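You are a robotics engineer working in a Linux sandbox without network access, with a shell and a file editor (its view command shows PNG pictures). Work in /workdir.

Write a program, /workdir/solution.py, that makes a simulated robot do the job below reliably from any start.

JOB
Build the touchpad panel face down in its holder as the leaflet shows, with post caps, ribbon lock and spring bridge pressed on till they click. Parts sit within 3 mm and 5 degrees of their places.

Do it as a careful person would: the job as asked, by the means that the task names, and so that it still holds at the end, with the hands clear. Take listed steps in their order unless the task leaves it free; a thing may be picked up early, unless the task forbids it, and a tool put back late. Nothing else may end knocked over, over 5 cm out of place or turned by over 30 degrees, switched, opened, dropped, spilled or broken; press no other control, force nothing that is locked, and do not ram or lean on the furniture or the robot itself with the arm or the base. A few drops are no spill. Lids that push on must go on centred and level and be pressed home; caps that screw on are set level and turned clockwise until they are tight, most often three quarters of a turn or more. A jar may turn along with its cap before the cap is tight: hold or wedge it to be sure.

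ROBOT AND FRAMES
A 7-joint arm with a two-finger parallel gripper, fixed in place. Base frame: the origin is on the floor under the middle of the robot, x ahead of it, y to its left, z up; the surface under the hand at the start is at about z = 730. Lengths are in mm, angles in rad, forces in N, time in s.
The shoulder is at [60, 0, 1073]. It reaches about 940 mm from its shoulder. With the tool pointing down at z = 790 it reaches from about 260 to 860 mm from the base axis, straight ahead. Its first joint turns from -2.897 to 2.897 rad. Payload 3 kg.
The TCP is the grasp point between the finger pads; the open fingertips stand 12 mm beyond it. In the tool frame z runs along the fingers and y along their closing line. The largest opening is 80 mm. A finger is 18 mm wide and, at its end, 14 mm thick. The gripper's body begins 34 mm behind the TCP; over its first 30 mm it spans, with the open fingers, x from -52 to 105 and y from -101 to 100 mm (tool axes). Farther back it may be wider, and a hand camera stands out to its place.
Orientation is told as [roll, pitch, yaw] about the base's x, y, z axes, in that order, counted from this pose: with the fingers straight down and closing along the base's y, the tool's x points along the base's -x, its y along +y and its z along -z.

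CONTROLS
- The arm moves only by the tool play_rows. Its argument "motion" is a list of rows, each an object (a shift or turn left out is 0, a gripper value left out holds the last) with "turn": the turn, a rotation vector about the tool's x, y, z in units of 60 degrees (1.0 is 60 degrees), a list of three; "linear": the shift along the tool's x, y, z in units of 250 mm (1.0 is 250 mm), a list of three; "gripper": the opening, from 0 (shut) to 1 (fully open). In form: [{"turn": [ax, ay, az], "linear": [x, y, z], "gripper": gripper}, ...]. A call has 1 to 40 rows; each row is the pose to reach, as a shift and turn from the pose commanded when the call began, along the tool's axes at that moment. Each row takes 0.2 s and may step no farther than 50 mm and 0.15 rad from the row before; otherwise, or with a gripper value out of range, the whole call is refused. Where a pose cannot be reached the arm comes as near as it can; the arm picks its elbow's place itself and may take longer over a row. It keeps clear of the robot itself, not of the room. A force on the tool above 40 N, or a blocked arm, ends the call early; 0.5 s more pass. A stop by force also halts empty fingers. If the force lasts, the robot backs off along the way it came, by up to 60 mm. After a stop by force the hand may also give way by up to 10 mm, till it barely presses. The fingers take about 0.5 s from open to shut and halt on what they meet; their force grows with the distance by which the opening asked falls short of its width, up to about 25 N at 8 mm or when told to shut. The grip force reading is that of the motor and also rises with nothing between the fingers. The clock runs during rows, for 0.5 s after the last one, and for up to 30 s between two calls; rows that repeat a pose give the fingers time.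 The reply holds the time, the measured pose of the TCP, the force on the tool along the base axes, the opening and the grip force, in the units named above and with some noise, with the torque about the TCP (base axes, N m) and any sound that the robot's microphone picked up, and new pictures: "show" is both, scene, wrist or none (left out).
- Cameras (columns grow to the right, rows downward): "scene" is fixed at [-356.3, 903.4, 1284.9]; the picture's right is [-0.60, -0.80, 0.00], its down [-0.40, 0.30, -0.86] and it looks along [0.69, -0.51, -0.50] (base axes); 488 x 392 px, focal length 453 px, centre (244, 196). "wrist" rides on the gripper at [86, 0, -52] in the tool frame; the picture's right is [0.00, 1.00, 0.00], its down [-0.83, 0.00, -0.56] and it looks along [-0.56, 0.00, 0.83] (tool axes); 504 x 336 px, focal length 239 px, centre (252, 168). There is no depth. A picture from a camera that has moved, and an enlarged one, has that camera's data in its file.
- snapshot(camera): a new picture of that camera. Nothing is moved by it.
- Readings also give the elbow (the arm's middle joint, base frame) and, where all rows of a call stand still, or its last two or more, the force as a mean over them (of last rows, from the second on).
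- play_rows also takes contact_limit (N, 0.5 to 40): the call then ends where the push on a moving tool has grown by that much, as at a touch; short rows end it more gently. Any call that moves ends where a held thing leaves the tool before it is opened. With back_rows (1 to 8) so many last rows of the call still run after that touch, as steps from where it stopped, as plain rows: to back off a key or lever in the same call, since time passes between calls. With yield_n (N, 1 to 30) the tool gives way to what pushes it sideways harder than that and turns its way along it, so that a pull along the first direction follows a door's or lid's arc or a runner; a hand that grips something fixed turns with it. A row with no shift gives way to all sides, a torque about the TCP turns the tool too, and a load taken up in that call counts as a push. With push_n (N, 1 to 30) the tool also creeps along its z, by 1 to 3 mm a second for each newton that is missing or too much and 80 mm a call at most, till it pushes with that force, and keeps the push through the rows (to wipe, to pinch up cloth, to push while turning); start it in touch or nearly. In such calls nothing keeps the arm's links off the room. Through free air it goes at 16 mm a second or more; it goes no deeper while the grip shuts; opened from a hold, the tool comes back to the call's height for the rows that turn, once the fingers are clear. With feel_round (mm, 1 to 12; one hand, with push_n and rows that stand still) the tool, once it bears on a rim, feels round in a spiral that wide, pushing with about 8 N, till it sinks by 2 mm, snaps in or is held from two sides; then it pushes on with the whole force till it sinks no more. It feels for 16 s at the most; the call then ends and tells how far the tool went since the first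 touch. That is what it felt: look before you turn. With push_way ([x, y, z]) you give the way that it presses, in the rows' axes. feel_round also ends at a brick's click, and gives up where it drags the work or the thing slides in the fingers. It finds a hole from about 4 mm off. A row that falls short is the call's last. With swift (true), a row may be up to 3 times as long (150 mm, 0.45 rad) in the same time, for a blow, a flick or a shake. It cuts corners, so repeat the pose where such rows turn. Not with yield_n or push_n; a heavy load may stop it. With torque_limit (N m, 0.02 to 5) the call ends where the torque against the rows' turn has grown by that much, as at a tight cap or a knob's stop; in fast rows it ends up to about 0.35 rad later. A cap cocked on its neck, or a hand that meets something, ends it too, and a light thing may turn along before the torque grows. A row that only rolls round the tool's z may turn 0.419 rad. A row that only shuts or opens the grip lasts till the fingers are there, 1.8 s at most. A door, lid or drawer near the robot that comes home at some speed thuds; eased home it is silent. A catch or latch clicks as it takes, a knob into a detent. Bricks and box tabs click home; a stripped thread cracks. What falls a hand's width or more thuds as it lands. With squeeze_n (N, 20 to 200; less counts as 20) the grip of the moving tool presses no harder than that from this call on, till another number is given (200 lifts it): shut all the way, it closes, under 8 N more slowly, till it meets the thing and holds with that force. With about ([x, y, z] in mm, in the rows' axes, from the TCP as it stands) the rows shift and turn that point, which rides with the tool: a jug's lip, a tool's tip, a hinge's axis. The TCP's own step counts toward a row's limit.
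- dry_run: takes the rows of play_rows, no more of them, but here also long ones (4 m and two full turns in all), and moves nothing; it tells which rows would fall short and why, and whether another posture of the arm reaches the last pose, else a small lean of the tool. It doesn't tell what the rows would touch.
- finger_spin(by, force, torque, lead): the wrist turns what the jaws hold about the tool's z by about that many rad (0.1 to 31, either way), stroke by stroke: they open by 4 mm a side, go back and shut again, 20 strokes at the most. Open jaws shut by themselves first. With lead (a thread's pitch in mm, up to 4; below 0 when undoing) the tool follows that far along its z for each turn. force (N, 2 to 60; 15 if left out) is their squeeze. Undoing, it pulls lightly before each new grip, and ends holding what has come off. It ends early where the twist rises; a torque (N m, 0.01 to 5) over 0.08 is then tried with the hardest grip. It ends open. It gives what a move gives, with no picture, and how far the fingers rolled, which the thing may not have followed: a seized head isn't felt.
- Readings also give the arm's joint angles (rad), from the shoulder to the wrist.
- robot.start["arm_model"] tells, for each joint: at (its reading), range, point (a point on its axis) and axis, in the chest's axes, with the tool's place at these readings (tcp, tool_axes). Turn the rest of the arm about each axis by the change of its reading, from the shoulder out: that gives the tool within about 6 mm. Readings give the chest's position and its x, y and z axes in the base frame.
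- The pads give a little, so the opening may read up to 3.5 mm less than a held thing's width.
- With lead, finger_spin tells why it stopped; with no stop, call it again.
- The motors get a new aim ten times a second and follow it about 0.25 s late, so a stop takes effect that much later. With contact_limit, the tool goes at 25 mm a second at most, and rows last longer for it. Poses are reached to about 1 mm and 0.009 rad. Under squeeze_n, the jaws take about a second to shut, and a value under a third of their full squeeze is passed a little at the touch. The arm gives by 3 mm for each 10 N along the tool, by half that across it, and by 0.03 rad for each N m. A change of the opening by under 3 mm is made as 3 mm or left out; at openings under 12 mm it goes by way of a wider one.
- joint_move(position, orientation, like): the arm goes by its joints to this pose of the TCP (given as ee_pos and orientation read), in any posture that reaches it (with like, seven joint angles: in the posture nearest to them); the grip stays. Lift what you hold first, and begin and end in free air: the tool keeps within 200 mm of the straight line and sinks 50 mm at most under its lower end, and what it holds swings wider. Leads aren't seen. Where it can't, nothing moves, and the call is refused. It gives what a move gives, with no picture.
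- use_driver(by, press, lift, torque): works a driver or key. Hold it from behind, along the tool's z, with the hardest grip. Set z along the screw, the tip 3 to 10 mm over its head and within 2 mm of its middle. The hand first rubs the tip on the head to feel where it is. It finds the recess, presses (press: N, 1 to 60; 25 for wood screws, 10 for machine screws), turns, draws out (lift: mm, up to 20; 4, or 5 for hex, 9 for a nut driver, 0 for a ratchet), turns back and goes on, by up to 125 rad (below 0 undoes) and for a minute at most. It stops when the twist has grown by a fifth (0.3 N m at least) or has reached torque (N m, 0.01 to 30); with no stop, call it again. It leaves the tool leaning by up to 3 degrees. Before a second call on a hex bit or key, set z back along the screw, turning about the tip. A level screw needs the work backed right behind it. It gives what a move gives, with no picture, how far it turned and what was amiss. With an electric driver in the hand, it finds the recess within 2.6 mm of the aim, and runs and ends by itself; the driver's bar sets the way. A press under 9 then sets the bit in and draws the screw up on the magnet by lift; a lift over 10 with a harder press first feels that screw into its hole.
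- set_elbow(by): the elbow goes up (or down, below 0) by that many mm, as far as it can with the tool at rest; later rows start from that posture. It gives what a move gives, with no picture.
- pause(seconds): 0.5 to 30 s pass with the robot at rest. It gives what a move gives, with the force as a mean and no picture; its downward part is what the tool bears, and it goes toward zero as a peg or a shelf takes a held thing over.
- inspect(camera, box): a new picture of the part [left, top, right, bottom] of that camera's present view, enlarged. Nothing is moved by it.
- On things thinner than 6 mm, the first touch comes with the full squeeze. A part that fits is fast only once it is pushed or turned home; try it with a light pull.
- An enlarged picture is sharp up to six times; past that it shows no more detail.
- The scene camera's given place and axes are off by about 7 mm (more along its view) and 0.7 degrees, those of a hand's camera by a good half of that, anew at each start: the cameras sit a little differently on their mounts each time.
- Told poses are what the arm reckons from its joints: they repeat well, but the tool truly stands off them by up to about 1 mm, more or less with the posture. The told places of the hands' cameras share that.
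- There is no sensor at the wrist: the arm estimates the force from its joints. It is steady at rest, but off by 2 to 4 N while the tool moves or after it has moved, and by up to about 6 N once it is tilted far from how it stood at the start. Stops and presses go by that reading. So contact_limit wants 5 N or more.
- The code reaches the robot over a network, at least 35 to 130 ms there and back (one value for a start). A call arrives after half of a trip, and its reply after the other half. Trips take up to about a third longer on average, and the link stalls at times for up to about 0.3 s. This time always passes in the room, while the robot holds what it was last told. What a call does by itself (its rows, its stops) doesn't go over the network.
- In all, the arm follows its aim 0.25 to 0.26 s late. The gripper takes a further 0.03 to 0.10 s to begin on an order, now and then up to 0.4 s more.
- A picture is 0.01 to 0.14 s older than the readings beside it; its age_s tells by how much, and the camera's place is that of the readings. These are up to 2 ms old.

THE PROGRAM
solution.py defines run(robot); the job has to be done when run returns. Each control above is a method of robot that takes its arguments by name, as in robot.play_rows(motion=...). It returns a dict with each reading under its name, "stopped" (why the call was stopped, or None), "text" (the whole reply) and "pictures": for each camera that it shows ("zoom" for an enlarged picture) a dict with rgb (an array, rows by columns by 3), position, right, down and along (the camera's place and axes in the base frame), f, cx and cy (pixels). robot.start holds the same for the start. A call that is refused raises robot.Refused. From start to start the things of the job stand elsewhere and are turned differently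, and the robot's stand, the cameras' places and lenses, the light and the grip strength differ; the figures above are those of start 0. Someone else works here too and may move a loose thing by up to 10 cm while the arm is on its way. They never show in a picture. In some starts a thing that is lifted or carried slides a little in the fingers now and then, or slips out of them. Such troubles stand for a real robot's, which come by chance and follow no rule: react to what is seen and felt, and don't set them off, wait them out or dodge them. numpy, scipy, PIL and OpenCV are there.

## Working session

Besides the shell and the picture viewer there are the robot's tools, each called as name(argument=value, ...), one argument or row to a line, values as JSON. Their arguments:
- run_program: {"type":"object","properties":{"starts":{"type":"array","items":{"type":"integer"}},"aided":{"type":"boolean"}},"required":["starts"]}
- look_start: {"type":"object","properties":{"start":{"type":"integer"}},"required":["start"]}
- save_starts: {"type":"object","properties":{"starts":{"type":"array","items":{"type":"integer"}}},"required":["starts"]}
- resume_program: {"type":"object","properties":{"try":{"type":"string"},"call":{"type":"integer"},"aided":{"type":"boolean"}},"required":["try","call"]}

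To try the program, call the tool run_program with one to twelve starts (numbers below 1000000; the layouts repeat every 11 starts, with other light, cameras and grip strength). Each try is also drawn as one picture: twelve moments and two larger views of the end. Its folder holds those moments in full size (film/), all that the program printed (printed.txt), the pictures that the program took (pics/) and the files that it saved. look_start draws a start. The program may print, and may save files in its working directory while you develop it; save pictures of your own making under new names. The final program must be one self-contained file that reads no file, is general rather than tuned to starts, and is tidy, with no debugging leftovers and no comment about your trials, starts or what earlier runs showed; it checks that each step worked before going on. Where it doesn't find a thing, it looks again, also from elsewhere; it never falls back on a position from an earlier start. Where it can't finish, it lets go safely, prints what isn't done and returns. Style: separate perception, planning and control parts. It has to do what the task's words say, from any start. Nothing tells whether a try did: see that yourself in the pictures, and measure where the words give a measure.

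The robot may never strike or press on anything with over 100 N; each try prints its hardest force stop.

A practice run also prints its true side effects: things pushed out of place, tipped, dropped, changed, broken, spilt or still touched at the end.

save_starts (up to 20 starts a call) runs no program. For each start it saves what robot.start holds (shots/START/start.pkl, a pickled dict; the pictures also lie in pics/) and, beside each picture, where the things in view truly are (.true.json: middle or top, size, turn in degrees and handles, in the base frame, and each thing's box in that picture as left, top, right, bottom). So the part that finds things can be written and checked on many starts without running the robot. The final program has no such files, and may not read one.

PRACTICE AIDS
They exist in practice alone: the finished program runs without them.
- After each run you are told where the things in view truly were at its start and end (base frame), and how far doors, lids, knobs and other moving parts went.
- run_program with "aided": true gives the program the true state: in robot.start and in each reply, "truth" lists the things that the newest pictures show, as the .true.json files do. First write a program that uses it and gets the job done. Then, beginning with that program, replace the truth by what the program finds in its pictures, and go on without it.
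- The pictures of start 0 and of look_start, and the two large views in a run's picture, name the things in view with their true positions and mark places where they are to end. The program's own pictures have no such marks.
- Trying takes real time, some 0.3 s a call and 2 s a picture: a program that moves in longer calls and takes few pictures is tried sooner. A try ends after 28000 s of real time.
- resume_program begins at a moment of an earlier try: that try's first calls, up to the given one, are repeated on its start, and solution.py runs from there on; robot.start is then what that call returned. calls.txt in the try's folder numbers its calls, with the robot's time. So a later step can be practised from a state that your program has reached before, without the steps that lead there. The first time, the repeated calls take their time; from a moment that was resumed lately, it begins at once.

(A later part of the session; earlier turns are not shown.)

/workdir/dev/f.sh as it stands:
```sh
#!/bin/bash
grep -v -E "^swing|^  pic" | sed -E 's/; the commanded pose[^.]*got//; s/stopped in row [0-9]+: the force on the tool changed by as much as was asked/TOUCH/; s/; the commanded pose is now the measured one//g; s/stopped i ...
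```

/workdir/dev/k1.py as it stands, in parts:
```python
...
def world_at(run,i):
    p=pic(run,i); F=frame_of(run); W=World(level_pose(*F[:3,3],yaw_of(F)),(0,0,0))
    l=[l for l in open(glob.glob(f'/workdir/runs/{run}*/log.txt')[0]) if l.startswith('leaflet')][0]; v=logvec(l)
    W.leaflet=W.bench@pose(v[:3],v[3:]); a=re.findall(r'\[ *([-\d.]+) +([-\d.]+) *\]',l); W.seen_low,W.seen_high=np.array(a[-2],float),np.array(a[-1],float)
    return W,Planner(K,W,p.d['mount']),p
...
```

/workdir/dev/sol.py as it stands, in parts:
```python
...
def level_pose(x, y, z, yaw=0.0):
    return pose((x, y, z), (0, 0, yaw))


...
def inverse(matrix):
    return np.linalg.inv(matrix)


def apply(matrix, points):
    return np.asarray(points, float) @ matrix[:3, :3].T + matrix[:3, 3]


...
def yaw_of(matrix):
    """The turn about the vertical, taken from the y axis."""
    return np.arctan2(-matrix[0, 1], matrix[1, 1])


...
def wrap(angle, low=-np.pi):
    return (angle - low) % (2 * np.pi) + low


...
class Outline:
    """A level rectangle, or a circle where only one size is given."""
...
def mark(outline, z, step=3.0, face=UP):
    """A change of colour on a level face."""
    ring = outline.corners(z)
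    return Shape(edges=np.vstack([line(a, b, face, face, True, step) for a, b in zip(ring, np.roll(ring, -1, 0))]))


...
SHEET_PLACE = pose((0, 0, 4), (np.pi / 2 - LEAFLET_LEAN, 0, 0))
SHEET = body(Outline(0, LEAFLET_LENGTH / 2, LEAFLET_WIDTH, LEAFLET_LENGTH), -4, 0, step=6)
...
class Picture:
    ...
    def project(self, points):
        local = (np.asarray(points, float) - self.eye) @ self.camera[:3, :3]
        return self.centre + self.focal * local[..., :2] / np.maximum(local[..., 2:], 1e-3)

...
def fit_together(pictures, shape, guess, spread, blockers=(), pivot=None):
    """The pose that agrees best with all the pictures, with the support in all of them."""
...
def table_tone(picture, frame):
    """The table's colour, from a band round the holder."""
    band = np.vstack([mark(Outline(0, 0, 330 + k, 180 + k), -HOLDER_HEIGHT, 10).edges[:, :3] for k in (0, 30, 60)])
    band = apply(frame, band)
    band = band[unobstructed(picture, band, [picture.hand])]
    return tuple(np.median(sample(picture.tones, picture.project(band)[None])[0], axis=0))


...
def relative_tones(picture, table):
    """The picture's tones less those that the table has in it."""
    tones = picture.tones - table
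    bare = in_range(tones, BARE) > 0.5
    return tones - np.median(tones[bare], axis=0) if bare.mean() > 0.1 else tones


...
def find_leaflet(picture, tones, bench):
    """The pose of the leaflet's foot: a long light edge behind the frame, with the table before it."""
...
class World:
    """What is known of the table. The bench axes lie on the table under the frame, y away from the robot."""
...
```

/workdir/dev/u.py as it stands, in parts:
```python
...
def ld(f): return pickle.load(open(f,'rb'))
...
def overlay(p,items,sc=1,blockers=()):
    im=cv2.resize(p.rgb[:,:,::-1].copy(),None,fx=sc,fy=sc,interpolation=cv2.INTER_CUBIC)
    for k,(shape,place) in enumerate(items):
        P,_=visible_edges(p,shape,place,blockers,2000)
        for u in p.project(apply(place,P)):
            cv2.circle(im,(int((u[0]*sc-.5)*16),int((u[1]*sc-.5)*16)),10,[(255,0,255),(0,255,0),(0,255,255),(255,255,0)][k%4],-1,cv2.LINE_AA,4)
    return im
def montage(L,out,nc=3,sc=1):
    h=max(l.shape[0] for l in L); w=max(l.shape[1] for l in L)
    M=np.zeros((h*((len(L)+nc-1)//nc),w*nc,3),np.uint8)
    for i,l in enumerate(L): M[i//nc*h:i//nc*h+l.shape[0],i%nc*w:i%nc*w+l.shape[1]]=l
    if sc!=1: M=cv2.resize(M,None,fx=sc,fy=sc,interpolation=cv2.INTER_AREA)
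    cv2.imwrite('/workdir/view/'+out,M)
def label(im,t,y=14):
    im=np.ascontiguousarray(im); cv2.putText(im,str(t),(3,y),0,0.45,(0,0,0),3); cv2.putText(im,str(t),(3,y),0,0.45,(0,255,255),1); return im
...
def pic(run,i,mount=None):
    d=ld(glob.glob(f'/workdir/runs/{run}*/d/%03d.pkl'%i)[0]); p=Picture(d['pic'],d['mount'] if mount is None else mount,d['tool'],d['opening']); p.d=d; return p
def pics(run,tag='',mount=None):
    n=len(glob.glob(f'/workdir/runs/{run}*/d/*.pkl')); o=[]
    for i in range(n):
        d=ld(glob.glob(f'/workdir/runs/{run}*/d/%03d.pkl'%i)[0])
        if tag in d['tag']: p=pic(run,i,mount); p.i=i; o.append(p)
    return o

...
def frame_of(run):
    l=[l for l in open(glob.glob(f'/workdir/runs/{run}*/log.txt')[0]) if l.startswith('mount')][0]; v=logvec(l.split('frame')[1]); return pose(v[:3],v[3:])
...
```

```bash
cd /workdir && sed -n 76,94p runs/026_start71/log.txt | cut -c1-220; echo; awk '/is not where it was/{p=1} p' runs/026_start74/log.txt | dev/f.sh 170 | head -40; grep -E "^stock grey" runs/026_start74/log.txt;  grep -B14 "is not where it was" runs/026_start74/log.txt | cut -c1-150
```

```text
examined backing plate [0.5 0.6 0.0|0.000 0.000 0.001] True T(1.2 -0.3 0.5 yaw -0 tilt 0)
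soft 27.7 [ 0.6 -0.4 -0.9] 
take 125.7 [-0.9 -0.3 -1.0|-0.001 -0.000 0.002] 27.7 20.2 None
swing 131.7 None 
set down [0.1 0.4 -0.0|-0.001 -0.003 0.003] [-300.   20.   -6.] 0.0
fetch backing plate  [-300.   20.    0.]
swing 139.5 None 
  pic 21 backing plate table
again backing plate 130 [((0.3), (0.82), ([1.  , 0.82, 1.  , 0.83, 1.  , 1.26])), ((0.3), (0.82), ([1.  , 0.82, 1.  , 0.83, 1.  , 1.26])), ((0.3), (0.82), ([1.  , 0.82, 1.  , 0.83, 1.  , 1.26])), ((47.8), (0.38), ([0.48,
examined backing plate [0.0 0.3 0.0|0.000 0.000 -0.006] True T(0.1 -0.7 0.5 yaw 0 tilt 0)
soft 27.9 [ 0.1 -0.2  0. ] 
take 147.4 [-0.5 -0.2 -0.6|-0.002 0.003 -0.003] 27.9 20.2 None
  pic 22 backing plate gripped
held [0.3 -0.0 -0.2|-0.000 0.002 0.002] 1.0 207 T(0.8 -1.0 -0.4 yaw 0 tilt 0)
swing 152.9 None 
  pic 23 backing plate hand
held [-0.0 0.0 -0.0|0.001 -0.001 0.000] 0.99 207 T(-0.1 0.7 -0.6 yaw 0 tilt 0)
local frame [0.0 0.0 0.0|0.000 0.000 0.000] 0.0 0
hover 155.0 [-0.2 0.0 30.3|-0.001 0.003 -0.004] F [-0.8, 1.0, -1.0] 27.9  stops so far: 1, the hardest at 40 N

FAIL the grey spacer is not where it was
combed [[-118.0, 66.0, 13.0], 0.34, 0.42, [151.0, 65.0, 5.0], 0.33, 0.41, [111.0, -23.0, 6.0], 1.72, 0.36, [89.0, 25.0, 7.0], 1.48, 0.35, [-126.0, 68.0, 7.0], 0.33, 0.33,
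identified [-126.   62.   12.] 1.57 0.19 0.28, 128, 0.67, 1.0, 3.9 T-277.0 -123.7 -10.2 yaw 70 tilt 0
identified [149.  64.   6.] 1.57 0.28 0.39, 142, 0.68, 1.0, 6.1 T-236.2 32.7 -4.3 yaw 31 tilt 0
identified [112. -24.   4.] 1.98 0.18 0.31, 75, 0.86, 0.85, 4.5 T-148.1 -4.4 -2.6 yaw -61 tilt 0
combed [[132.0, -67.0, 12.0], 0.31, 0.4, [133.0, 62.0, 14.0], 0.0, 0.37, [20.0, -4.0, 16.0], 0.0, 0.35, [87.0, 24.0, 5.0], 1.71, 0.28]
identified [139. -74.   6.] 1.57 0.34 0.4, 169, 0.96, 1.0, 6.0 T-98.1 22.4 -4.2 yaw -150 tilt 0
identified [140.  59.   8.] 0.38 0.1 0.28, 174, 0.75, 0.85, 1.8 T-231.4 24.1 -6.0 yaw 0 tilt 0
identified [28.  6. 40.] 0.0 0.11 0.2, 82, 0.7, 0.85, 8.0 T-178.0 -87.8 -37.7 yaw 0 tilt 0
combed [[154.0, 218.0, -0.0], 1.74, 0.62, [136.0, 63.0, 17.0], 1.82, 0.49, [139.0, 76.0, 6.0], 1.57, 0.45, [108.0, 61.0, 15.0], 0.09, 0.34, [-3.0, 4.0, 16.0], 0.0, 0.32]
identified [154. 218.  -0.] 1.74 0.62 0.84, 76, 1.0, 0.85, 24.9 T-390.6 37.7 1.9 yaw -154 tilt 0
recover None True
FAIL the grey spacer cannot be reached
combed [[-227.0, -151.0, 7.0], 1.95, 0.55, [147.0, 53.0, 8.0], 0.0, 0.52, [109.0, -28.0, 6.0], 1.57, 0.49, [-95.0, -258.0, 0.0], 1.57, 0.48, [-147.0, -258.0, 0.0], 1.57, 
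identified [-238. -149.    0.] 1.57 0.14 0.42, 50, 0.23, 1.0, 4.9 T-66.4 -234.9 1.7 yaw -101 tilt 0
identified [148.  63.   6.] 1.57 0.3 0.42, 133, 0.71, 1.0, 6.0 T-235.2 32.1 -4.1 yaw 30 tilt 0
identified [110. -28.   8.] 1.93 0.2 0.29, 140, 0.87, 0.85, 7.2 T-144.6 -6.0 -6.4 yaw -150 tilt 0
combed [[-145.0, 10.0, 6.0], 1.57, 0.56, [-145.0, -4.0, 6.0], 1.57, 0.54, [-510.0, -257.0, 0.0], 1.57, 0.37, [-443.0, -253.0, 5.0], 1.28, 0.36, [-202.0, -164.0, 2.0], 1.4
identified [-145.   11.    6.] 1.57 0.29 0.47, 116, 0.75, 1.0, 3.3 T-226.5 -142.5 -4.2 yaw -35 tilt 0
identified [-145.   -2.    6.] 1.57 0.29 0.49, 99, 0.77, 1.0, 3.2 T-212.7 -142.4 -4.2 yaw 145 tilt 0
identified [-504. -258.    0.] 1.66 0.18 0.37, 173, 0.42, 0.85, 60.0 T43.2 -501.0 1.9 yaw 57 tilt 0
combed [[288.0, -178.0, 2.0], 0.0, 0.53, [145.0, -77.0, 6.0], 1.57, 0.51, [302.0, -265.0, -0.0], 1.52, 0.5, [108.0, 22.0, 8.0], 0.0, 0.29]
identified [ 288. -178.    2.] 0.0 0.62 0.71, 224, 0.94, 1.0, 28.2 T-0.2 -0.3 0.2 yaw 0 tilt 0
recover [2.88, 0.0, 0.0, 0.0, 0.0, 0.0, 12.0], 1.0 False
fetch grey spacer  [ 288. -178.    0.]
again grey spacer 16 [0.4, 0.77, [0.8 , 0.94, 0.99, 1.  , 1.  , 4.66], 0.4, 0.76, [0.79, 0.94, 0.99, 1.  , 1.  , 4.66]]
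coil 0.028
examined grey spacer [-0.3 0.1 0.0|0.000 0.000 0.000] True T0.1 -0.4 -0.1 yaw 0 tilt 0
soft 11.8 [ 0.7 -0.6 -1. ] 
take 422.8 [-0.0 0.6 -0.4|0.000 0.005 -0.001] 11.3 38.3 None
held [0.2 0.0 0.1|-0.001 0.005 -0.000] 0.89 66 T-0.4 0.5 0.2 yaw 0 tilt 0
held [0.2 -0.0 0.2|-0.000 -0.006 -0.000] 1.0 66 T-0.7 0.5 -0.5 yaw 0 tilt 0
local frame [0.2 0.4 -0.0|0.000 -0.000 0.001] 0.98 40
hover 432.3 [-0.6 -0.2 28.0|0.001 0.001 0.000] F [0.5, 0.8, -0.4] 11.3  
lower 435.6 [-0.5 0.3 -0.2|0.001 0.001 0.000] F [0.5, -1.0, -0.5] 11.3 TOUCH
placed [-0.7 0.1 0.2|0.001 0.001 0.000] 0.72 112 1.0 1.0 0 T0.5 -0.0 -0.1 yaw 0 tilt 0
STEP grey spacer -121, 43, 9 439.4
fetch grey spacer  [  -3. -214.    0.]
again grey spacer 16 [1.2, 0.69, [0.72, 0.91, 1.  , 1.  , 1.  , 4.69], 1.2, 0.67, [0.71, 0.91, 1.  , 1.  , 1.  , 4.69]]
coil 0.03
stock grey spacer [([117.0, -172.0], (0.69)), ([-3.0, -214.0], (0.66)), ([229.0, -201.0], (0.64)), ([68.0, 115.0], (0.58)), ([66.0, 127.0], (0.53)), ([289.0, -179.0], (0.56)), ([-593.0, -101.0], (0.31))]
swing 137.3 None 
  pic 24 grey spacer table
again grey spacer 16 [((5.7), (0.39), ([0.62, 0.64, 0.99, 0.62, 1.  , 4.56])), ((3.7), (0.36), ([0.57, 0.53, 0.98, 0.75, 1.  , 4.59]))]
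coil 0.275
examined button spring [7.7 0.1 0.0|0.000 0.000 0.000] False T(0.7 0.0 -0.1 yaw 0 tilt 0)
fetch grey spacer  [ 66. 127.   0.]
swing 139.5 None 
  pic 25 grey spacer table
again grey spacer 16 [((0.0), (0.0), ([0.  , 0.01, 0.99, 0.28, 1.  , 4.64]))]
  pic 26 grey spacer table
again grey spacer 130 [((0.0), (0.0), ([0.  , 0.03, 0.99, 0.28, 1.  , 1.55]))]
swing 142.3 None 
  pic 27 grey spacer table
again grey spacer 150 [((0.0), (0.0), ([0.  , 0.  , 1.  , 0.28, 1.  , 0.73]))]
FAIL the grey spacer is not where it was
```

```bash
cd /workdir && cat runs/026_start71/printed.txt | head; grep -n -i "stop" runs/026_start71/calls.txt | head; sed -n 52,78p runs/026_start71/log.txt | cut -c1-200; grep -n -B12 "identified \[154" runs/026_start74/log.txt | grep pic | tail -3; grep leaflet runs/026_start74/log.txt
```

```text
The touchpad panel is built.
STEP display lens (-96, 0, 0) 83.8
fetch display lens  [-193.   50.    0.]
swing 85.9 None 
  pic 16 display lens table
again display lens 16 [((1.4), (0.61), ([0.78, 0.87, 0.84, 1.  , 1.  , 2.93]))]
examined display lens [0.7 1.2 0.0|0.000 0.000 0.009] True T(0.9 0.2 0.7 yaw 0 tilt 0)
soft 25.3 [ 0.  -0.1 -0.2] 
take 92.4 [0.0 -0.6 0.2|0.007 -0.002 -0.006] 25.3 24.3 None
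  pic 17 display lens gripped
held [-0.1 -0.2 -0.1|-0.002 0.019 0.007] 0.98 86 T(-1.5 -0.4 -0.6 yaw -0 tilt 0)
swing 95.7 None 
  pic 18 display lens hand
held [0.2 -0.0 -0.2|-0.002 0.018 0.001] 0.9 86 T(-1.2 0.2 -0.5 yaw 0 tilt 0)
local frame [0.4 0.5 -0.1|-0.000 -0.000 -0.001] 0.92 131
hover 98.1 [0.2 0.3 5.1|0.004 -0.003 -0.004] F [0.6, -0.1, 1.0] 25.3  
lower 99.4 [0.2 0.2 3.2|0.004 -0.003 -0.004] F [0.9, -0.5, 2.0] 25.3 stopped in row 4: the force on the tool changed by as much as was asked; the commanded pose now lies on the row's line, as far alon
feel 107.2 [-1.1 2.7 0.5|-0.001 0.018 0.012] F [-0.3, 2.4, 1.0] 25.3 stopped in row 4: it sank and bears again, or is held from two sides; the commanded pose is now the measured one the tool went sinc
  pic 19 display lens placed
placed [-0.2 1.3 -1.0|-0.002 -0.001 0.006] 0.98 115 1.0 0.82 0 T(-0.8 -1.2 0.8 yaw 0 tilt 0)
STEP backing plate (-36, 0, 7) 112.2
fetch backing plate ([3.14, 0.4, 0.0, 0.0, 0.25, 0.0, 12.0], 3.5) [-360.   97.    0.]
swing 117.1 None 
  pic 20 backing plate table
again backing plate 130 [((0.7), (0.81), ([0.97, 0.8 , 0.94, 1.  , 1.  , 1.23])), ((0.7), (0.81), ([0.97, 0.8 , 0.94, 1.  , 1.  , 1.23])), ((0.7), (0.81), ([0.97, 0.8 , 0.94, 1.  , 1.  , 1.23])), ((0.
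examined backing plate [0.5 0.6 0.0|0.000 0.000 0.001] True T(1.2 -0.3 0.5 yaw -0 tilt 0)
soft 27.7 [ 0.6 -0.4 -0.9] 
take 125.7 [-0.9 -0.3 -1.0|-0.001 -0.000 0.002] 27.7 20.2 None
158-  pic 58 comb
159-  pic 59 comb
160-  pic 60 comb
leaflet [-42.7 161.1 0.0|0.000 0.000 0.063] [-721.565 -252.702] [544.347 421.283]
```

```bash
cd /workdir && sed -n 68p runs/026_start71/log.txt | cut -c150-; grep -h -E "^(lower|feel)" runs/026_*/log.txt | awk '{print $1}' | sort | uniq -c; for f in runs/026_*/log.txt; do awk -v f=$f '/^STEP/{s=$2" "$3} /^feel/{print substr(f,10,7), s, $3,$4,$5}' $f; done; cd dev; cat > q4.py <<'E'
from u import *
P=[pic('026_start74',i) for i in (56,58,59,60,61,62)]
F=frame_of('026_start74'); L=[]
for p in P:
    im=np.ascontiguousarray(p.rgb[:,:,::-1]); u=p.project(apply(F,(154,218,0))); cv2.circle(im,tuple(int(x) for x in np.clip(u,-999,999)),25,(0,0,255),1); L.append(label(im,p.d['tag']))
montage(L,'a.png',3,.7)
E
python3 q4.py
```

```text
ded pose is now the measured one the tool went since the first touch: [-1.2, -2.1, -2.4] stopped in row 4: it sank and bears again, or is held from two sides; the commanded pose is now the measured one
     31 feel
    158 lower
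start69 ribbon lock [-1.7 2.1 1.2|-0.011
start69 door button [0.2 1.5 -0.1|-0.006
start70 display lens [-0.6 2.0 0.5|0.004
start70 post cap [-1.8 -0.6 2.1|0.007
start70 ribbon lock [-1.3 -0.8 0.4|0.003
start70 door button [-0.7 0.9 -0.1|-0.002
start71 display lens [-1.1 2.7 0.5|-0.001
start71 post cap [-1.8 -1.7 0.9|0.012
start71 ribbon lock [-1.3 0.8 0.4|-0.016
start73 display lens [1.6 1.0 0.5|0.007
start73 post cap [-2.2 -0.4 1.1|-0.000
start73 post cap [-1.5 -2.0 1.3|0.016
start73 ribbon lock [-0.9 1.2 0.4|-0.021
start73 door button [1.6 -0.8 -0.4|-0.002
start74 post cap [-2.0 -1.6 1.3|0.011
start75 ribbon lock [-1.5 1.3 1.3|-0.012
start75 door button [-0.1 2.3 0.2|-0.008
start75 button spring [-1.9 -1.8 0.4|-0.006
start76 display lens [0.7 -0.2 0.8|0.011
start76 post cap [-0.3 -1.5 0.4|0.008
start76 post cap [-2.3 1.2 1.6|-0.008
start76 post cap [0.1 1.1 1.5|0.001
start76 ribbon lock [-1.8 0.8 0.8|-0.010
start76 door button [0.9 0.9 -1.1|0.003
start76 button spring [-1.0 -0.1 -2.9|0.001
start77 display lens [-1.0 3.5 2.0|-0.011
start77 display lens [1.8 -0.0 1.4|0.010
start78 display lens [0.8 -2.0 0.2|0.005
start78 post cap [-2.2 -1.3 1.8|0.011
start78 ribbon lock [-0.5 2.1 1.4|-0.017
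start79 ribbon lock [-1.8 2.8 1.3|-0.012
```

View /workdir/view/a.png

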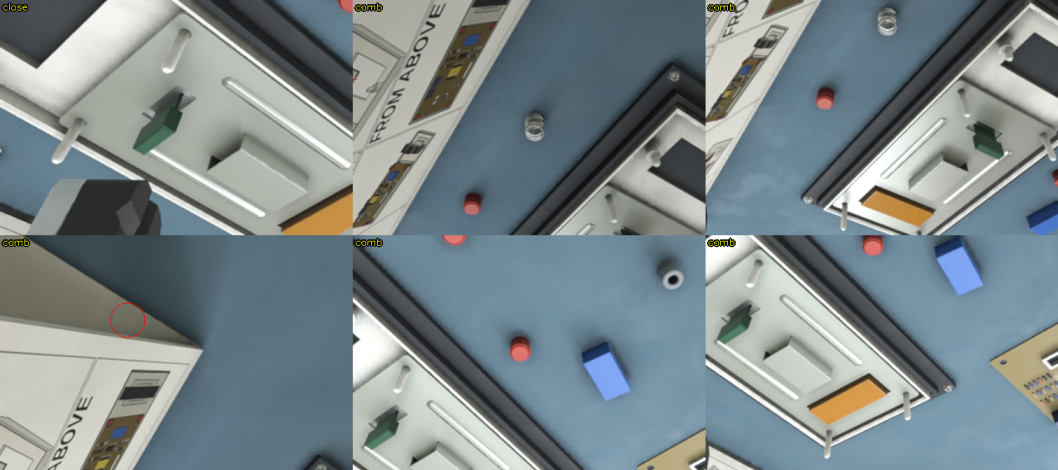

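```bash
cd /workdir/dev; cat > q4.py <<'E'
from k1 import *
L=[]
for run,ids in (('026_start72',(60,61,66,67)),('026_start74',(60,))):
    for i in ids:
        W,pl,p=world_at(run,i)
        L.append(label(overlay(p,[(SHEET,W.leaflet@SHEET_PLACE),(mark(Outline(0,95,420,190),0),W.leaflet),(mark(Outline(0,95,350,190),0),W.leaflet)]),p.d['tag']))
W,pl,p=world_at('026_start72',60)
P=pics('026_start72','survey')
for p in P[1:4]: L.append(overlay(p,[(SHEET,W.leaflet@SHEET_PLACE),(mark(Outline(0,95,420,190),0),W.leaflet),(mark(Outline(0,95,350,190),0),W.leaflet)]))
P=pics('026_start72','comb')
L=L[4:]+[overlay(p,[(SHEET,W.leaflet@SHEET_PLACE),(mark(Outline(0,95,420,190),0),W.leaflet),(mark(Outline(0,95,350,190),0),W.leaflet)]) for p in [pics('026_start72','survey')[0],P[0]]]
montage(L,'a.png',2,1)
E
python3 q4.py
```

```text
(no output)
```

View /workdir/view/a.png

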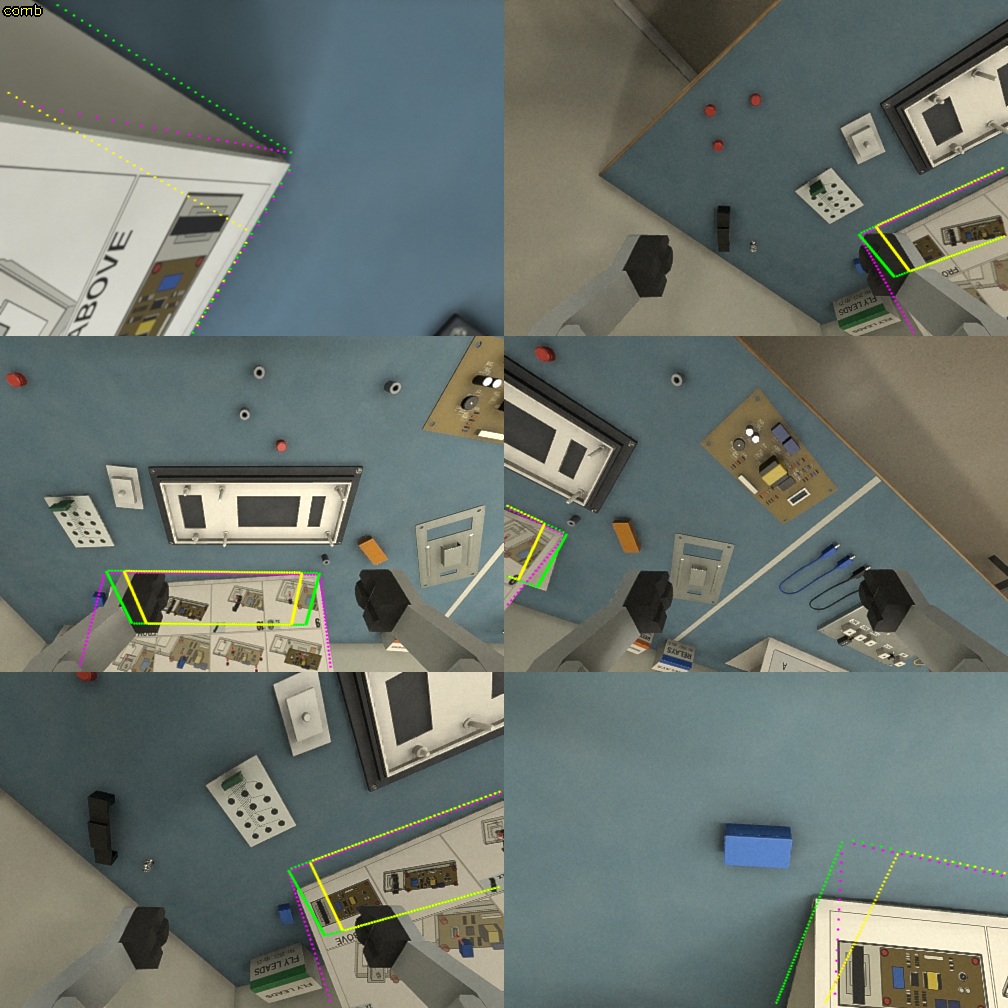

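```bash
cd /workdir/dev; cat > q5.py <<'E'
from k1 import *
def truth_of(run):
    for p in pics(run,'survey'):
        for t in p.d['truth'] or []:
            if t['name']=='leaflet': return t
if __name__=='__main__':
  for d in sorted(glob.glob('/workdir/runs/026_*')+glob.glob('/workdir/runs/018_*')+glob.glob('/workdir/runs/021_*')):
    run=d.split('/')[-1]; t=truth_of(run); W,pl,p=world_at(run,12)
    c=apply(inverse(W.leaflet),(*t['centre'][:2],W.table_z)); print(run,int(run[-2:])%11,c.round(1),round(wrap(np.radians(t['yaw'])-yaw_of(W.leaflet)),3),t.get('size'),t['foot_top_z'])
E
python3 q5.py
```

```text
018_start47 3 [ 1.2 97.3  0. ] -0.009 [420.0, 193.0, 265.0] [730.0, 995.0]Traceback (most recent call last):
  File "/workdir/dev/q5.py", line 9, in <module>
    c=apply(inverse(W.leaflet),(*t['centre'][:2],W.table_z)); print(run,int(run[-2:])%11,c.round(1),round(wrap(np.radians(t['yaw'])-yaw_of(W.leaflet)),3),t.get('size'),t['foot_top_z'])
                                 ~^^^^^^^^^^
TypeError: 'NoneType' object is not subscriptable
```

```bash
cd /workdir; cat src/d_vision.py
```

```text
# ---------------------------------------------------------------------------
# Perception: pictures, and fitting a shape's edges to them
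# ---------------------------------------------------------------------------

def told_camera(raw):
    camera = pose(raw["position"])
    camera[:3, :3] = Rotation.from_matrix(np.c_[raw["right"], raw["down"], raw["along"]]).as_matrix()
    return camera


class Picture:
    """A picture from the wrist. The mount is the camera's pose in the tool's frame."""

    def __init__(self, raw, mount, tool, opening):
        self.rgb = np.asarray(raw["rgb"])
        self.focal = raw["f"]
        self.centre = np.array([raw["cx"], raw["cy"]], float)
        self.tool, self.opening = tool, opening
        self.camera = tool @ mount
        self.smooth = cv2.GaussianBlur(self.rgb.astype(np.float32), (0, 0), 0.8)

    def reduced(self, factor):
        """The picture with fewer pixels, where the factor is under 1."""
        factor = min(factor, 1)
        rgb = cv2.resize(self.rgb, None, fx=factor, fy=factor, interpolation=cv2.INTER_AREA)
        raw = {"rgb": rgb, "f": factor * self.focal, "cx": factor * self.centre[0], "cy": factor * self.centre[1]}
        return Picture(raw, inverse(self.tool) @ self.camera, self.tool, self.opening)

    def scale(self, point):
        """Pixels to the mm at this point."""
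        return self.focal / self.depth(point)

    @property
    def eye(self):
        return self.camera[:3, 3]

    @property
    def hand(self):
        return fingers(self.opening), self.tool

    def depth(self, points):
        return (points - self.eye) @ self.camera[:3, 2]

    def project(self, points):
        local = (np.asarray(points, float) - self.eye) @ self.camera[:3, :3]
        return self.centre + self.focal * local[..., :2] / np.maximum(local[..., 2:], 1e-3)

    def on_level(self, pixels, z):
        """The points at height z that these pixels show."""
        plan = (np.asarray(pixels, float) - self.centre) / self.focal
        rays = plan @ self.camera[:3, :2].T + self.camera[:3, 2]
        return self.eye + rays * (z - self.eye[2]) / rays[..., 2:]

    def holds(self, pixels, margin=0.0):
        return np.all((pixels > margin) & (pixels < np.array(self.rgb.shape[1::-1]) - margin), axis=-1)

    def flow(self, points, ways):
        """Pixels moved by each point for a unit step along its way."""
        return (self.project(points + 0.01 * ways) - self.project(points)) / 0.01

    @cached_property
    def tones(self):
        """Warmth, greenness and lightness. Differences in them do not depend on the light."""
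        red, green, blue = np.moveaxis(np.log(self.smooth + 10), 2, 0)
        return np.dstack([red - blue, green - (red + blue) / 2, (red + green + blue) / 3])

    @cached_property
    def slopes(self):
        """The products xx, xy and yy of the colour's slopes, relative to the brightness."""
        level = cv2.blur(self.smooth.mean(2), (5, 5))[..., None] + 25
        across = cv2.Sobel(self.smooth, -1, 1, 0, scale=0.125) / level
        along = cv2.Sobel(self.smooth, -1, 0, 1, scale=0.125) / level
        return np.dstack([(across * across).sum(2), (across * along).sum(2), (along * along).sum(2)])


def sample(image, pixels):
    """The image's values at a two-dimensional array of pixels."""
    return cv2.remap(image, (pixels - 0.5).astype(np.float32), None, cv2.INTER_LINEAR,
                     borderMode=cv2.BORDER_REPLICATE)


def hidden(eye, points, solids, margin):
    """Which points the solids, grown by the margin, hide from the eye."""
    low, high = solids[:, None, :3] - margin, solids[:, None, 3:6] + margin
    rays = points - eye + 1e-9
    near, far = np.sort([(low - eye) / rays, (high - eye) / rays], axis=0)
    offset = eye[:2] - (low + high)[..., :2] / 2
    radius = (high - low)[..., 0] / 2
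    square = (rays[:, :2] ** 2).sum(1)
    middle = -(offset * rays[:, :2]).sum(2) / square
    spread = np.sqrt(np.maximum(middle ** 2 - ((offset ** 2).sum(2) - radius ** 2) / square, 0))
    is_round = solids[:, 6:] > 0
    enter = np.maximum(near.max(2), np.where(is_round, middle - spread, 0))
    leave = np.minimum(far.min(2), np.where(is_round, middle + spread, 1))
    return ((enter < leave) & (enter < 1)).any(0)


def unobstructed(picture, points, blockers, margin=0.7):
    """Which points are in the picture and not hidden by the (shape, pose) pairs."""
    clear = picture.holds(picture.project(points), 3) & (picture.depth(points) > 20)
    for shape, place in blockers:
        back = inverse(place)
        clear[clear] = ~hidden(apply(back, picture.eye), apply(back, points[clear]), shape.solids, margin)
    return clear


def visible_edges(picture, shape, place, blockers, most=360):
    """Points and tangents, in the shape's frame, of the edges that should show."""
    edges = shape.edges
    eye = apply(inverse(place), picture.eye)
    front_a, front_b = (((eye - edges[:, :3]) * edges[:, k:k + 3]).sum(1) > 0 for k in (6, 9))
    edges = edges[(front_a ^ front_b) | (front_a & (edges[:, 12] > 0))]
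    edges = edges[unobstructed(picture, apply(place, edges[:, :3]), blockers)]
    edges = edges[~hidden(eye, edges[:, :3], shape.core, -0.2)]
    edges = edges[::len(edges) // most + 1]
    return edges[:, :3], edges[:, 3:6]


def edge_frames(picture, place, points, tangents):
    """The edge points in the base frame, their pixels and their normals in the picture."""
    points = apply(place, points)
    along = unit(picture.flow(points, tangents @ place[:3, :3].T) + 1e-9)
    return points, picture.project(points), along[:, ::-1] * [1, -1]


def twist_flow(picture, points, pivot):
    """Pixels moved by each point for a unit shift along, and turn about, the pivot's axes."""
    axes = pivot[:3, :3].T
    ways = [np.broadcast_to(axis, points.shape) for axis in axes]
    ways += [np.cross(axis, points - pivot[:3, 3]) for axis in axes]
    return np.stack([picture.flow(points, way) for way in ways], axis=2)


def edge_evidence(picture, pixels, normals):
    """From 0 to 1: how clearly an edge with each normal passes through each pixel."""
    xx, xy, yy = np.moveaxis(sample(picture.slopes, pixels), -1, 0)
    across = xx * normals[:, 0] ** 2 + 2 * xy * normals[:, 0] * normals[:, 1] + yy * normals[:, 1] ** 2
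    strength = np.maximum(np.sqrt(np.abs(across)) - np.sqrt(np.abs(xx + yy - across)), 0)
    return strength / (strength + 0.06)


def best_twist(picture, pixels, normals, flow, spread):
    """Tries a grid of twists along the three loosest ways."""
    reach = np.sqrt((flow ** 2).sum(1).mean(0)) * spread * 2
    ways = [k for k in np.argsort(-reach)[:3] if reach[k] > 1.5]
    if not ways:
        return np.zeros(6)
    ticks = [np.linspace(-2, 2, 2 * int(min(np.ceil(reach[k] / 1.3), 9)) + 1) for k in ways]
    grid = np.stack(np.meshgrid(*ticks), axis=-1).reshape(-1, len(ways))
    twists = np.zeros((len(grid), 6))
    twists[:, ways] = grid * spread[ways]
    some = slice(None, None, len(pixels) // 120 + 1)
    moved = pixels[some] + np.einsum("nij,kj->kni", flow[some], twists)
    scores = edge_evidence(picture, moved, normals[some]).mean(1) - 0.004 * (grid ** 2).sum(1)
    return twists[np.argmax(scores)]


def edge_offsets(picture, pixels, normals, radius):
    """How far along each normal the nearest clear edge lies, and whether there is one."""
    ticks = np.arange(-radius - 1, radius + 1.1, 0.5)
    across = pixels[:, None] + normals[:, None] * ticks[:, None]
    along = (normals[:, ::-1] * [1, -1])[:, None]
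    profile = sum(sample(picture.smooth, across + k * along) for k in (-1, 0, 1)) / 3
    slope = norm(profile[:, 2:] - profile[:, :-2], axis=2)
    before, here, after, ticks = slope[:, :-2], slope[:, 1:-1], slope[:, 2:], ticks[2:-2]
    merit = here * ((here >= before) & (here > after)) * np.exp(-0.5 * (ticks / radius) ** 2)
    pick = np.arange(len(pixels)), merit.argmax(1)
    bend = np.minimum(before[pick] - 2 * here[pick] + after[pick], -1e-6)
    offsets = ticks[pick[1]] + np.clip(0.25 * (before[pick] - after[pick]) / bend, -0.5, 0.5)
    return offsets, merit[pick] > 0.03 * (profile.mean((1, 2)) + 40)


@dataclass
class Sighting:
    """A fitted pose. Support is the share of the expected edges that were found there."""
    pose: np.ndarray
    support: float = 0.0
    count: int = 0
    information: np.ndarray = None


def fit(picture, shape, guess, spread, blockers=(), pivot=None):
    """Moves the shape from the guess onto the picture's edges. The spread tells how far
    off the guess may be, along and about the axes of the pivot (default: its own)."""
    pivot = guess if pivot is None else pivot
    spread = np.asarray(spread, float)
    held = inverse(pivot) @ guess
    twist = np.zeros(6)
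    for stage, radius in enumerate((None, 4, 3, 2, 2, 1.5)):
        moved = pivot @ pose(twist[:3], twist[3:])
        if stage in (0, 1, 4):
            edges = visible_edges(picture, shape, moved @ held, blockers)
            if len(edges[0]) < 12:
                return Sighting(guess)
        points, pixels, normals = edge_frames(picture, moved @ held, *edges)
        flow = twist_flow(picture, points, moved)
        if radius is None:
            twist = best_twist(picture, pixels, normals, flow, spread)
            continue
        offsets, found = edge_offsets(picture, pixels, normals, radius)
        rows = np.einsum("ni,nij->nj", normals, flow)
        noise = np.hypot(0.25, 0.1 * picture.scale(points))
        step = np.zeros(6)
        for _ in range(4):
            misses = offsets - rows @ step
            weights = found / (1 + (misses / np.maximum(radius / 4, noise)) ** 2) ** 2
            weights = weights / noise ** 2 * min(1, 30 / len(rows))
            information = rows.T @ (rows * weights[:, None])
            step = np.linalg.solve(information + np.diag(spread ** -2),
                                   rows.T @ (weights * offsets) - twist / spread ** 2)
        twist = twist + step
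    support = np.mean(found & (np.abs(offsets - rows @ step) < 0.6 + 1.5 * noise))
    return Sighting(pivot @ pose(twist[:3], twist[3:]) @ held, support, len(rows), information)


LOOSE = np.array([3, 3, 3, 0.01, 0.01, 0.015])
ON_LEVEL = np.array([2, 2, 0.2, 0.002, 0.002, 0.03])


def whitener(sighting, shift_error, turn_error):
    """Scales a twist from the sighting by how unlikely it is, given some error of the arm."""
    error = np.diag([shift_error ** 2] * 3 + [turn_error ** 2] * 3)
    weight = sighting.information @ inverse(np.eye(6) + error @ sighting.information)
    return np.linalg.cholesky((weight + weight.T) / 2 + 1e-6 * np.eye(6)).T


def fit_together(pictures, shape, guess, spread, blockers=(), pivot=None):
    """The pose that agrees best with all the pictures, with the support in all of them."""
    pivot = guess if pivot is None else pivot
    sightings = [fit(picture, shape, guess, spread, [*blockers, picture.hand], pivot) for picture in pictures]
    information, evidence = np.diag(np.asarray(spread, float) ** -2), np.zeros(6)
    for seen in sightings:
        if seen.support > 0.4:
            scale = whitener(seen, 0.3, 0.001)
            information = information + scale.T @ scale
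            evidence += scale.T @ scale @ twist_of(inverse(pivot) @ seen.pose @ inverse(guess) @ pivot)
    twist = np.linalg.solve(information, evidence)
    count = sum(seen.count for seen in sightings)
    support = sum(seen.support * seen.count for seen in sightings) / max(count, 1)
    return Sighting(pivot @ pose(twist[:3], twist[3:]) @ inverse(pivot) @ guess, support, count)


def fit_from_afar(picture, shape, guess, spread, blockers=(), pivot=None):
    """As fit, but from coarse to fine: for a guess that may be many pixels off."""
    held = np.eye(4) if pivot is None else inverse(guess) @ pivot
    for factor, share in ((0.25, 1.0), (0.5, 0.6), (1.0, 0.3)):
        seen = fit(picture.reduced(factor), shape, guess, share * np.asarray(spread), blockers, guess @ held)
        guess = seen.pose
    return seen


def calibrate(frame_views, finger_views, told_mount, frame):
    """The camera's true mount and the frame's pose, from pictures of the frame and of the fingers,
    and whether all the pictures agree with them."""
    def unpack(values):
        return told_mount @ pose(values[:3], values[3:6]), level_pose(*values[6:])

    def misses(values):
        mount, frame = unpack(values)
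        return np.concatenate([values[:6] / LOOSE] + [
            scale @ twist_of(inverse(tool @ mount @ in_camera) @ (frame if of_frame else tool))
            for tool, in_camera, of_frame, scale in terms])

    unknowns = np.r_[np.zeros(6), frame[:3, 3], yaw_of(frame)]
    for turn in range(5):
        mount, frame = unpack(unknowns)
        terms = []
        for picture in frame_views + finger_views:
            picture.camera = picture.tool @ mount
        for picture in frame_views:
            seen = (fit_from_afar(picture, FRAME, frame, 3 * LOOSE, [picture.hand]) if turn < 2 else
                    fit(picture, FRAME, frame, LOOSE, [picture.hand]))
            if seen.support > 0.55:
                terms.append((picture.tool, inverse(picture.camera) @ seen.pose, True, whitener(seen, 0.3, 0.001)))
        for picture in finger_views if turn else ():
            seen = fit(picture, finger_marks(picture.opening), picture.tool, (1, 1, 5 / turn, 0.007, 0.007, 0.01))
            if seen.support > 0.6:
                terms.append((picture.tool, inverse(picture.camera) @ seen.pose, False, whitener(seen, 0.2, 0.003)))
        unknowns = least_squares(misses, unknowns, loss="soft_l1", x_scale="jac").x
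    mount, frame = unpack(unknowns)
    dbg('calibrated', len(terms), np.abs(misses(unknowns)[6:]).max().round(1))  #DBG
    return mount, frame, len(terms) >= 5 and np.abs(misses(unknowns)[6:]).max() < 8
```

```bash
cd /workdir/dev; cat > q5.py <<'E'
from k1 import *
def truth_of(run):
    for f in sorted(glob.glob(f'/workdir/runs/{run}/d/*.pkl')):
        for t in ld(f)['truth'] or []:
            if t['name']=='leaflet': return t
RUNS=[d.split('/')[-1] for d in sorted(glob.glob('/workdir/runs/026_*')+glob.glob('/workdir/runs/018_*')+glob.glob('/workdir/runs/021_*'))]
RUNS.sort(key=lambda r:int(r[-2:])%11)
if __name__=='__main__':
  TR={}
  for run in RUNS:
    t=truth_of(run)
    if t: TR[int(run[-2:])%11]=t
  pickle.dump(TR,open('leaflets.pkl','wb'))
  for run in RUNS:
    t=TR.get(int(run[-2:])%11)
    if not t: print(run,'none'); continue
    W,pl,p=world_at(run,12)
    c=apply(inverse(W.leaflet),(*t['centre'][:2],W.table_z)); print(run,int(run[-2:])%11,(c-[0,96.5,0]).round(1),round(wrap(np.radians(t['yaw'])-yaw_of(W.leaflet)),3),t['yaw'])
E
python3 q5.py
```

```text
018_start55 0 [-2.2  0.1  0. ] 0.009 -49.0
021_start66 0 [-1.1  0.7  0. ] 0.007 -49.0
026_start77 0 [ 0.3 -0.5  0. ] 0.009 -49.0
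018_start56 1 [-3.6  2.8  0. ] 0.006 -44.0
021_start67 1 [ 1.2 -0.2  0. ] 0.0 -44.0
026_start78 1 [-1.1 -3.1  0. ] 0.003 -44.0
018_start57 2 [0.8 0.7 0. ] -0.001 -90.0
021_start68 2 [-3.6  3.9  0. ] 0.001 -90.0
026_start79 2 [ 0.6 -0.9  0. ] -0.001 -90.0
018_start47 3 [1.2 0.8 0. ] -0.009 -48.0
021_start58 3 [-1.2 -0.4  0. ] -0.003 -48.0
026_start69 3 [-0.2 -0.9  0. ] -0.007 -48.0
018_start48 4 [-1.3  0.1  0. ] 0.013 -48.0
021_start59 4 [-8.3 -1.6  0. ] 0.007 -48.0
026_start70 4 [ 0.6 -0.4  0. ] 0.006 -48.0
018_start49 5 [-0.1 -2.4  0. ] -0.004 -48.0
021_start60 5 [0.2 1.6 0. ] -0.014 -48.0
026_start71 5 [-0.2 -0.5  0. ] -0.007 -48.0
018_start50 6 [-0.1  0.8  0. ] -0.008 -40.0
021_start61 6 [-0.4  1.1  0. ] -0.013 -40.0
026_start72 6 [-6.5 19.9  0. ] 0.105 -40.0
018_start51 7 [ 0.3 -1.6  0. ] 0.005 -47.0
021_start62 7 [-1.4 -0.5  0. ] 0.011 -47.0
026_start73 7 [0.7 0.6 0. ] 0.006 -47.0
018_start52 8 [ 2.  -0.6  0. ] 0.002 -86.0
021_start63 8 [3.1 1.1 0. ] 0.002 -86.0
026_start74 8 [-3.   1.7  0. ] 0.007 -86.0
018_start53 9 [ 0.5 -0.5  0. ] 0.008 -43.0
021_start64 9 [ 0.4 -0.1  0. ] 0.008 -43.0
026_start75 9 [ 2.7 -0.4  0. ] 0.005 -43.0
018_start54 10 [0.6 0.2 0. ] -0.004 -44.0
021_start65 10 [ 0.8 -0.6  0. ] -0.003 -44.0
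026_start76 10 [1.1 0.7 0. ] -0.005 -44.0
```

```bash
cd /workdir/dev; cat > q6.py <<'E'
from q5 import *
TR=ld('leaflets.pkl')
def e(L,t):
    c=apply(inverse(L),(*t['centre'][:2],L[2,3])); return '(%.0f %.0f %.3f)'%(c[0],c[1]-96.5,wrap(np.radians(t['yaw'])-yaw_of(L)))
V=[]
for run in RUNS:
    t=TR[int(run[-2:])%11]; F=frame_of(run); F=level_pose(*F[:3,3],yaw_of(F))
    o=pic(run,pics(run,'cal')[0].i-1); W=World(F,table_tone(o,F)); P=pics(run,'survey')[:5]
    out=[]
    for p in [o]+P:
        L=find_leaflet(p,relative_tones(p,W.table),W.bench)
        if L is None: out.append('-'); continue
        s=fit_together([p],SHEET,L@SHEET_PLACE,(1,1,.3,.005,.001,.002),pivot=L).support
        out.append(e(L,t)+'%.2f/%.2f'%(s,fit_together(P,SHEET,L@SHEET_PLACE,(1,1,.3,.005,.001,.002),pivot=L).support))
        if p is o and run in('026_start72','021_start59'): V.append(overlay(p,[(SHEET,L@SHEET_PLACE)]))
    print(run,*out)
montage(V,'a.png',2)
E
python3 q6.py
```

```text
018_start55 (-8 8 0.017)1.00/0.93 (-31 0 0.007)0.74/0.66 (-58 1 0.010)0.61/0.62 (-2 1 0.013)1.00/0.99 - (302 -52 -0.418)0.06/0.13
021_start66 (4 -4 -0.014)0.93/0.78 (-40 0 0.009)0.68/0.62 (-33 1 0.014)0.73/0.66 (-1 2 0.005)1.00/0.97 - (304 -52 -0.418)0.04/0.14
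026_start77 (-6 -6 0.024)1.00/0.88 (-48 -1 0.008)0.69/0.65 (-33 0 0.013)0.68/0.67 (0 1 0.009)1.00/0.97 - (308 -54 -0.420)0.07/0.16
018_start56 (3 15 0.000)1.00/0.72 (-124 2 0.004)0.50/0.60 (-242 75 -0.467)0.31/0.29 (-5 3 0.006)0.91/0.94 (102 2 0.004)0.62/0.66 (71 3 0.006)0.50/0.68
021_start67 (9 -3 0.003)0.91/0.94 (-28 -0 0.001)0.71/0.77 (-138 1 -0.003)0.64/0.58 (2 2 -0.001)1.00/0.98 (87 1 -0.004)0.78/0.65 (63 -0 -0.004)0.53/0.71
026_start78 (34 -12 -0.003)0.66/0.64 (-142 -1 0.001)0.48/0.59 (-146 0 -0.001)0.65/0.60 (-0 1 0.000)1.00/0.99 (100 -1 -0.002)0.74/0.58 (78 -1 -0.001)0.51/0.65
018_start57 (-3 9 -0.002)1.00/1.00 (-7 1 -0.003)0.76/0.79 (1 1 -0.003)1.00/1.00 (1 2 -0.004)1.00/1.00 - (102 -0 0.003)0.42/0.62
021_start68 (-7 8 -0.008)1.00/0.84 (-7 2 -0.002)0.77/0.83 (-11 3 0.002)0.74/0.76 (1 2 -0.004)1.00/1.00 - (59 0 -0.002)0.61/0.67
026_start79 (3 4 -0.003)0.96/1.00 (0 -1 0.001)1.00/1.00 (-0 -1 0.000)1.00/1.00 (1 -0 -0.001)1.00/1.00 - (114 -0 0.004)0.44/0.62
018_start47 (-1 9 -0.001)1.00/0.99 (-86 1 -0.008)0.58/0.55 (-77 2 -0.003)0.61/0.56 (1 2 -0.007)1.00/1.00 (297 -29 -0.371)0.22/0.20 (2 -1 -0.012)1.00/1.00
021_start58 (4 1 -0.007)1.00/1.00 (-158 -1 0.000)0.49/0.43 (-50 0 0.003)0.52/0.60 (-3 1 -0.002)1.00/1.00 (301 -40 -0.398)0.15/0.15 (42 1 -0.002)0.71/0.74
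026_start69 (-3 -7 0.000)1.00/1.00 (-1 0 -0.009)1.00/1.00 (-103 0 -0.003)0.58/0.53 (0 0 -0.006)1.00/1.00 (301 -41 -0.402)0.14/0.17 (0 -2 -0.007)1.00/1.00
018_start48 (-0 -2 0.003)0.96/1.00 (-204 -33 0.371)0.09/0.15 - (-53 -1 0.016)0.81/0.80 (38 2 0.009)0.65/0.69 (47 2 0.014)0.64/0.66
021_start59 (-33 -4 0.011)0.83/0.72 (-203 -33 0.362)0.13/0.20 - (-59 -2 0.007)0.76/0.76 - (48 -3 0.005)0.63/0.65
026_start70 (1 4 0.007)0.91/1.00 (-200 -31 0.365)0.16/0.21 (-194 -33 0.365)0.19/0.23 (1 1 0.006)0.98/0.99 (52 -2 0.004)0.66/0.70 (1 -2 0.004)1.00/0.99
018_start49 (1 -6 0.002)0.96/0.95 (-100 -3 -0.001)0.58/0.52 (-63 -3 -0.001)0.63/0.56 (-1 -1 -0.003)1.00/0.98 - (107 -0 -0.003)0.48/0.74
021_start60 (0 3 -0.000)1.00/0.99 (1 0 -0.008)1.00/0.99 (-60 2 -0.008)0.67/0.58 (2 2 -0.008)1.00/0.99 - (101 -1 -0.013)0.43/0.65
026_start71 (-16 3 -0.018)0.87/0.65 (-107 -1 -0.005)0.58/0.63 (-63 -2 -0.002)0.69/0.61 (-0 -0 -0.006)1.00/0.99 - (116 0 -0.008)0.45/0.70
018_start50 (-3 4 0.011)0.92/0.94 (-117 -0 -0.005)0.58/0.55 (-124 -1 0.003)0.60/0.54 (0 1 -0.001)1.00/1.00 - (308 -50 -0.403)0.08/0.18
021_start61 (-2 -2 0.020)0.79/0.78 (-85 0 -0.005)0.63/0.64 (-127 -0 -0.001)0.65/0.55 (2 1 -0.004)1.00/1.00 - (308 -50 -0.405)0.16/0.26
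026_start72 (-3 25 0.107)0.45/0.25 (-117 0 -0.005)0.59/0.54 (-127 -1 0.004)0.54/0.52 (0 1 -0.002)1.00/1.00 - (307 -49 -0.402)0.10/0.24
018_start51 (8 -13 -0.007)1.00/0.74 (-35 -0 0.005)0.74/0.82 (-159 -2 0.031)0.46/0.55 (-0 0 0.004)0.99/1.00 (67 1 0.004)0.76/0.72 (91 0 0.005)0.65/0.68
021_start62 (-7 3 0.018)0.99/1.00 (-57 -2 0.011)0.63/0.80 (-162 -3 0.019)0.54/0.55 (-2 -0 0.008)0.99/1.00 (217 41 -0.554)0.27/0.20 (-1 1 0.012)1.00/1.00
026_start73 (0 10 0.007)0.96/0.98 (-55 -0 0.005)0.65/0.81 (-132 0 0.014)0.55/0.61 (1 2 0.006)1.00/1.00 (213 43 -0.533)0.40/0.34 (63 -0 0.005)0.68/0.71
018_start52 (-19 -10 -0.010)0.89/0.52 (-44 2 0.003)0.52/0.67 (-23 3 0.004)0.91/0.77 (1 1 0.002)1.00/1.00 (128 5 0.044)0.35/0.42 (71 -0 0.003)0.55/0.67
021_start63 (5 8 0.013)1.00/1.00 (-84 2 0.004)0.47/0.56 (-68 2 0.008)0.55/0.63 (4 2 0.001)1.00/1.00 (101 -1 -0.001)0.67/0.62 (18 -1 -0.000)0.59/0.79
026_start74 (-5 4 -0.006)0.92/0.99 (-41 1 0.007)0.53/0.64 (-130 1 0.009)0.47/0.47 (-0 1 0.005)1.00/1.00 (108 -1 0.005)0.75/0.67 (70 -0 0.006)0.54/0.70
018_start53 (0 -0 0.004)0.97/0.97 (-99 -1 0.011)0.56/0.58 (-79 -3 0.024)0.61/0.61 (0 0 0.010)1.00/0.98 - (22 0 0.007)0.77/0.82
021_start64 (-8 10 0.004)0.91/0.91 (-107 -0 0.008)0.56/0.68 (-174 -1 0.011)0.49/0.45 (0 1 0.008)1.00/0.99 - (46 -0 0.006)0.56/0.74
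026_start75 (-0 4 0.024)0.92/0.93 (-55 1 0.006)0.53/0.64 (-98 0 0.018)0.64/0.55 (2 1 0.003)1.00/1.00 - (49 -1 0.001)0.59/0.74
018_start54 (1 -5 0.001)0.98/0.99 (-94 -0 -0.001)0.63/0.57 (-76 1 0.000)0.64/0.60 (0 1 0.004)1.00/0.99 - -
021_start65 (4 0 0.010)0.99/0.95 (-110 -1 -0.003)0.57/0.57 (-92 -1 -0.002)0.62/0.57 (1 -0 0.007)1.00/0.99 - -
026_start76 (3 -7 0.007)1.00/0.86 (-87 1 -0.006)0.62/0.57 (-74 3 -0.008)0.64/0.59 (2 1 0.002)1.00/0.96 - -
```

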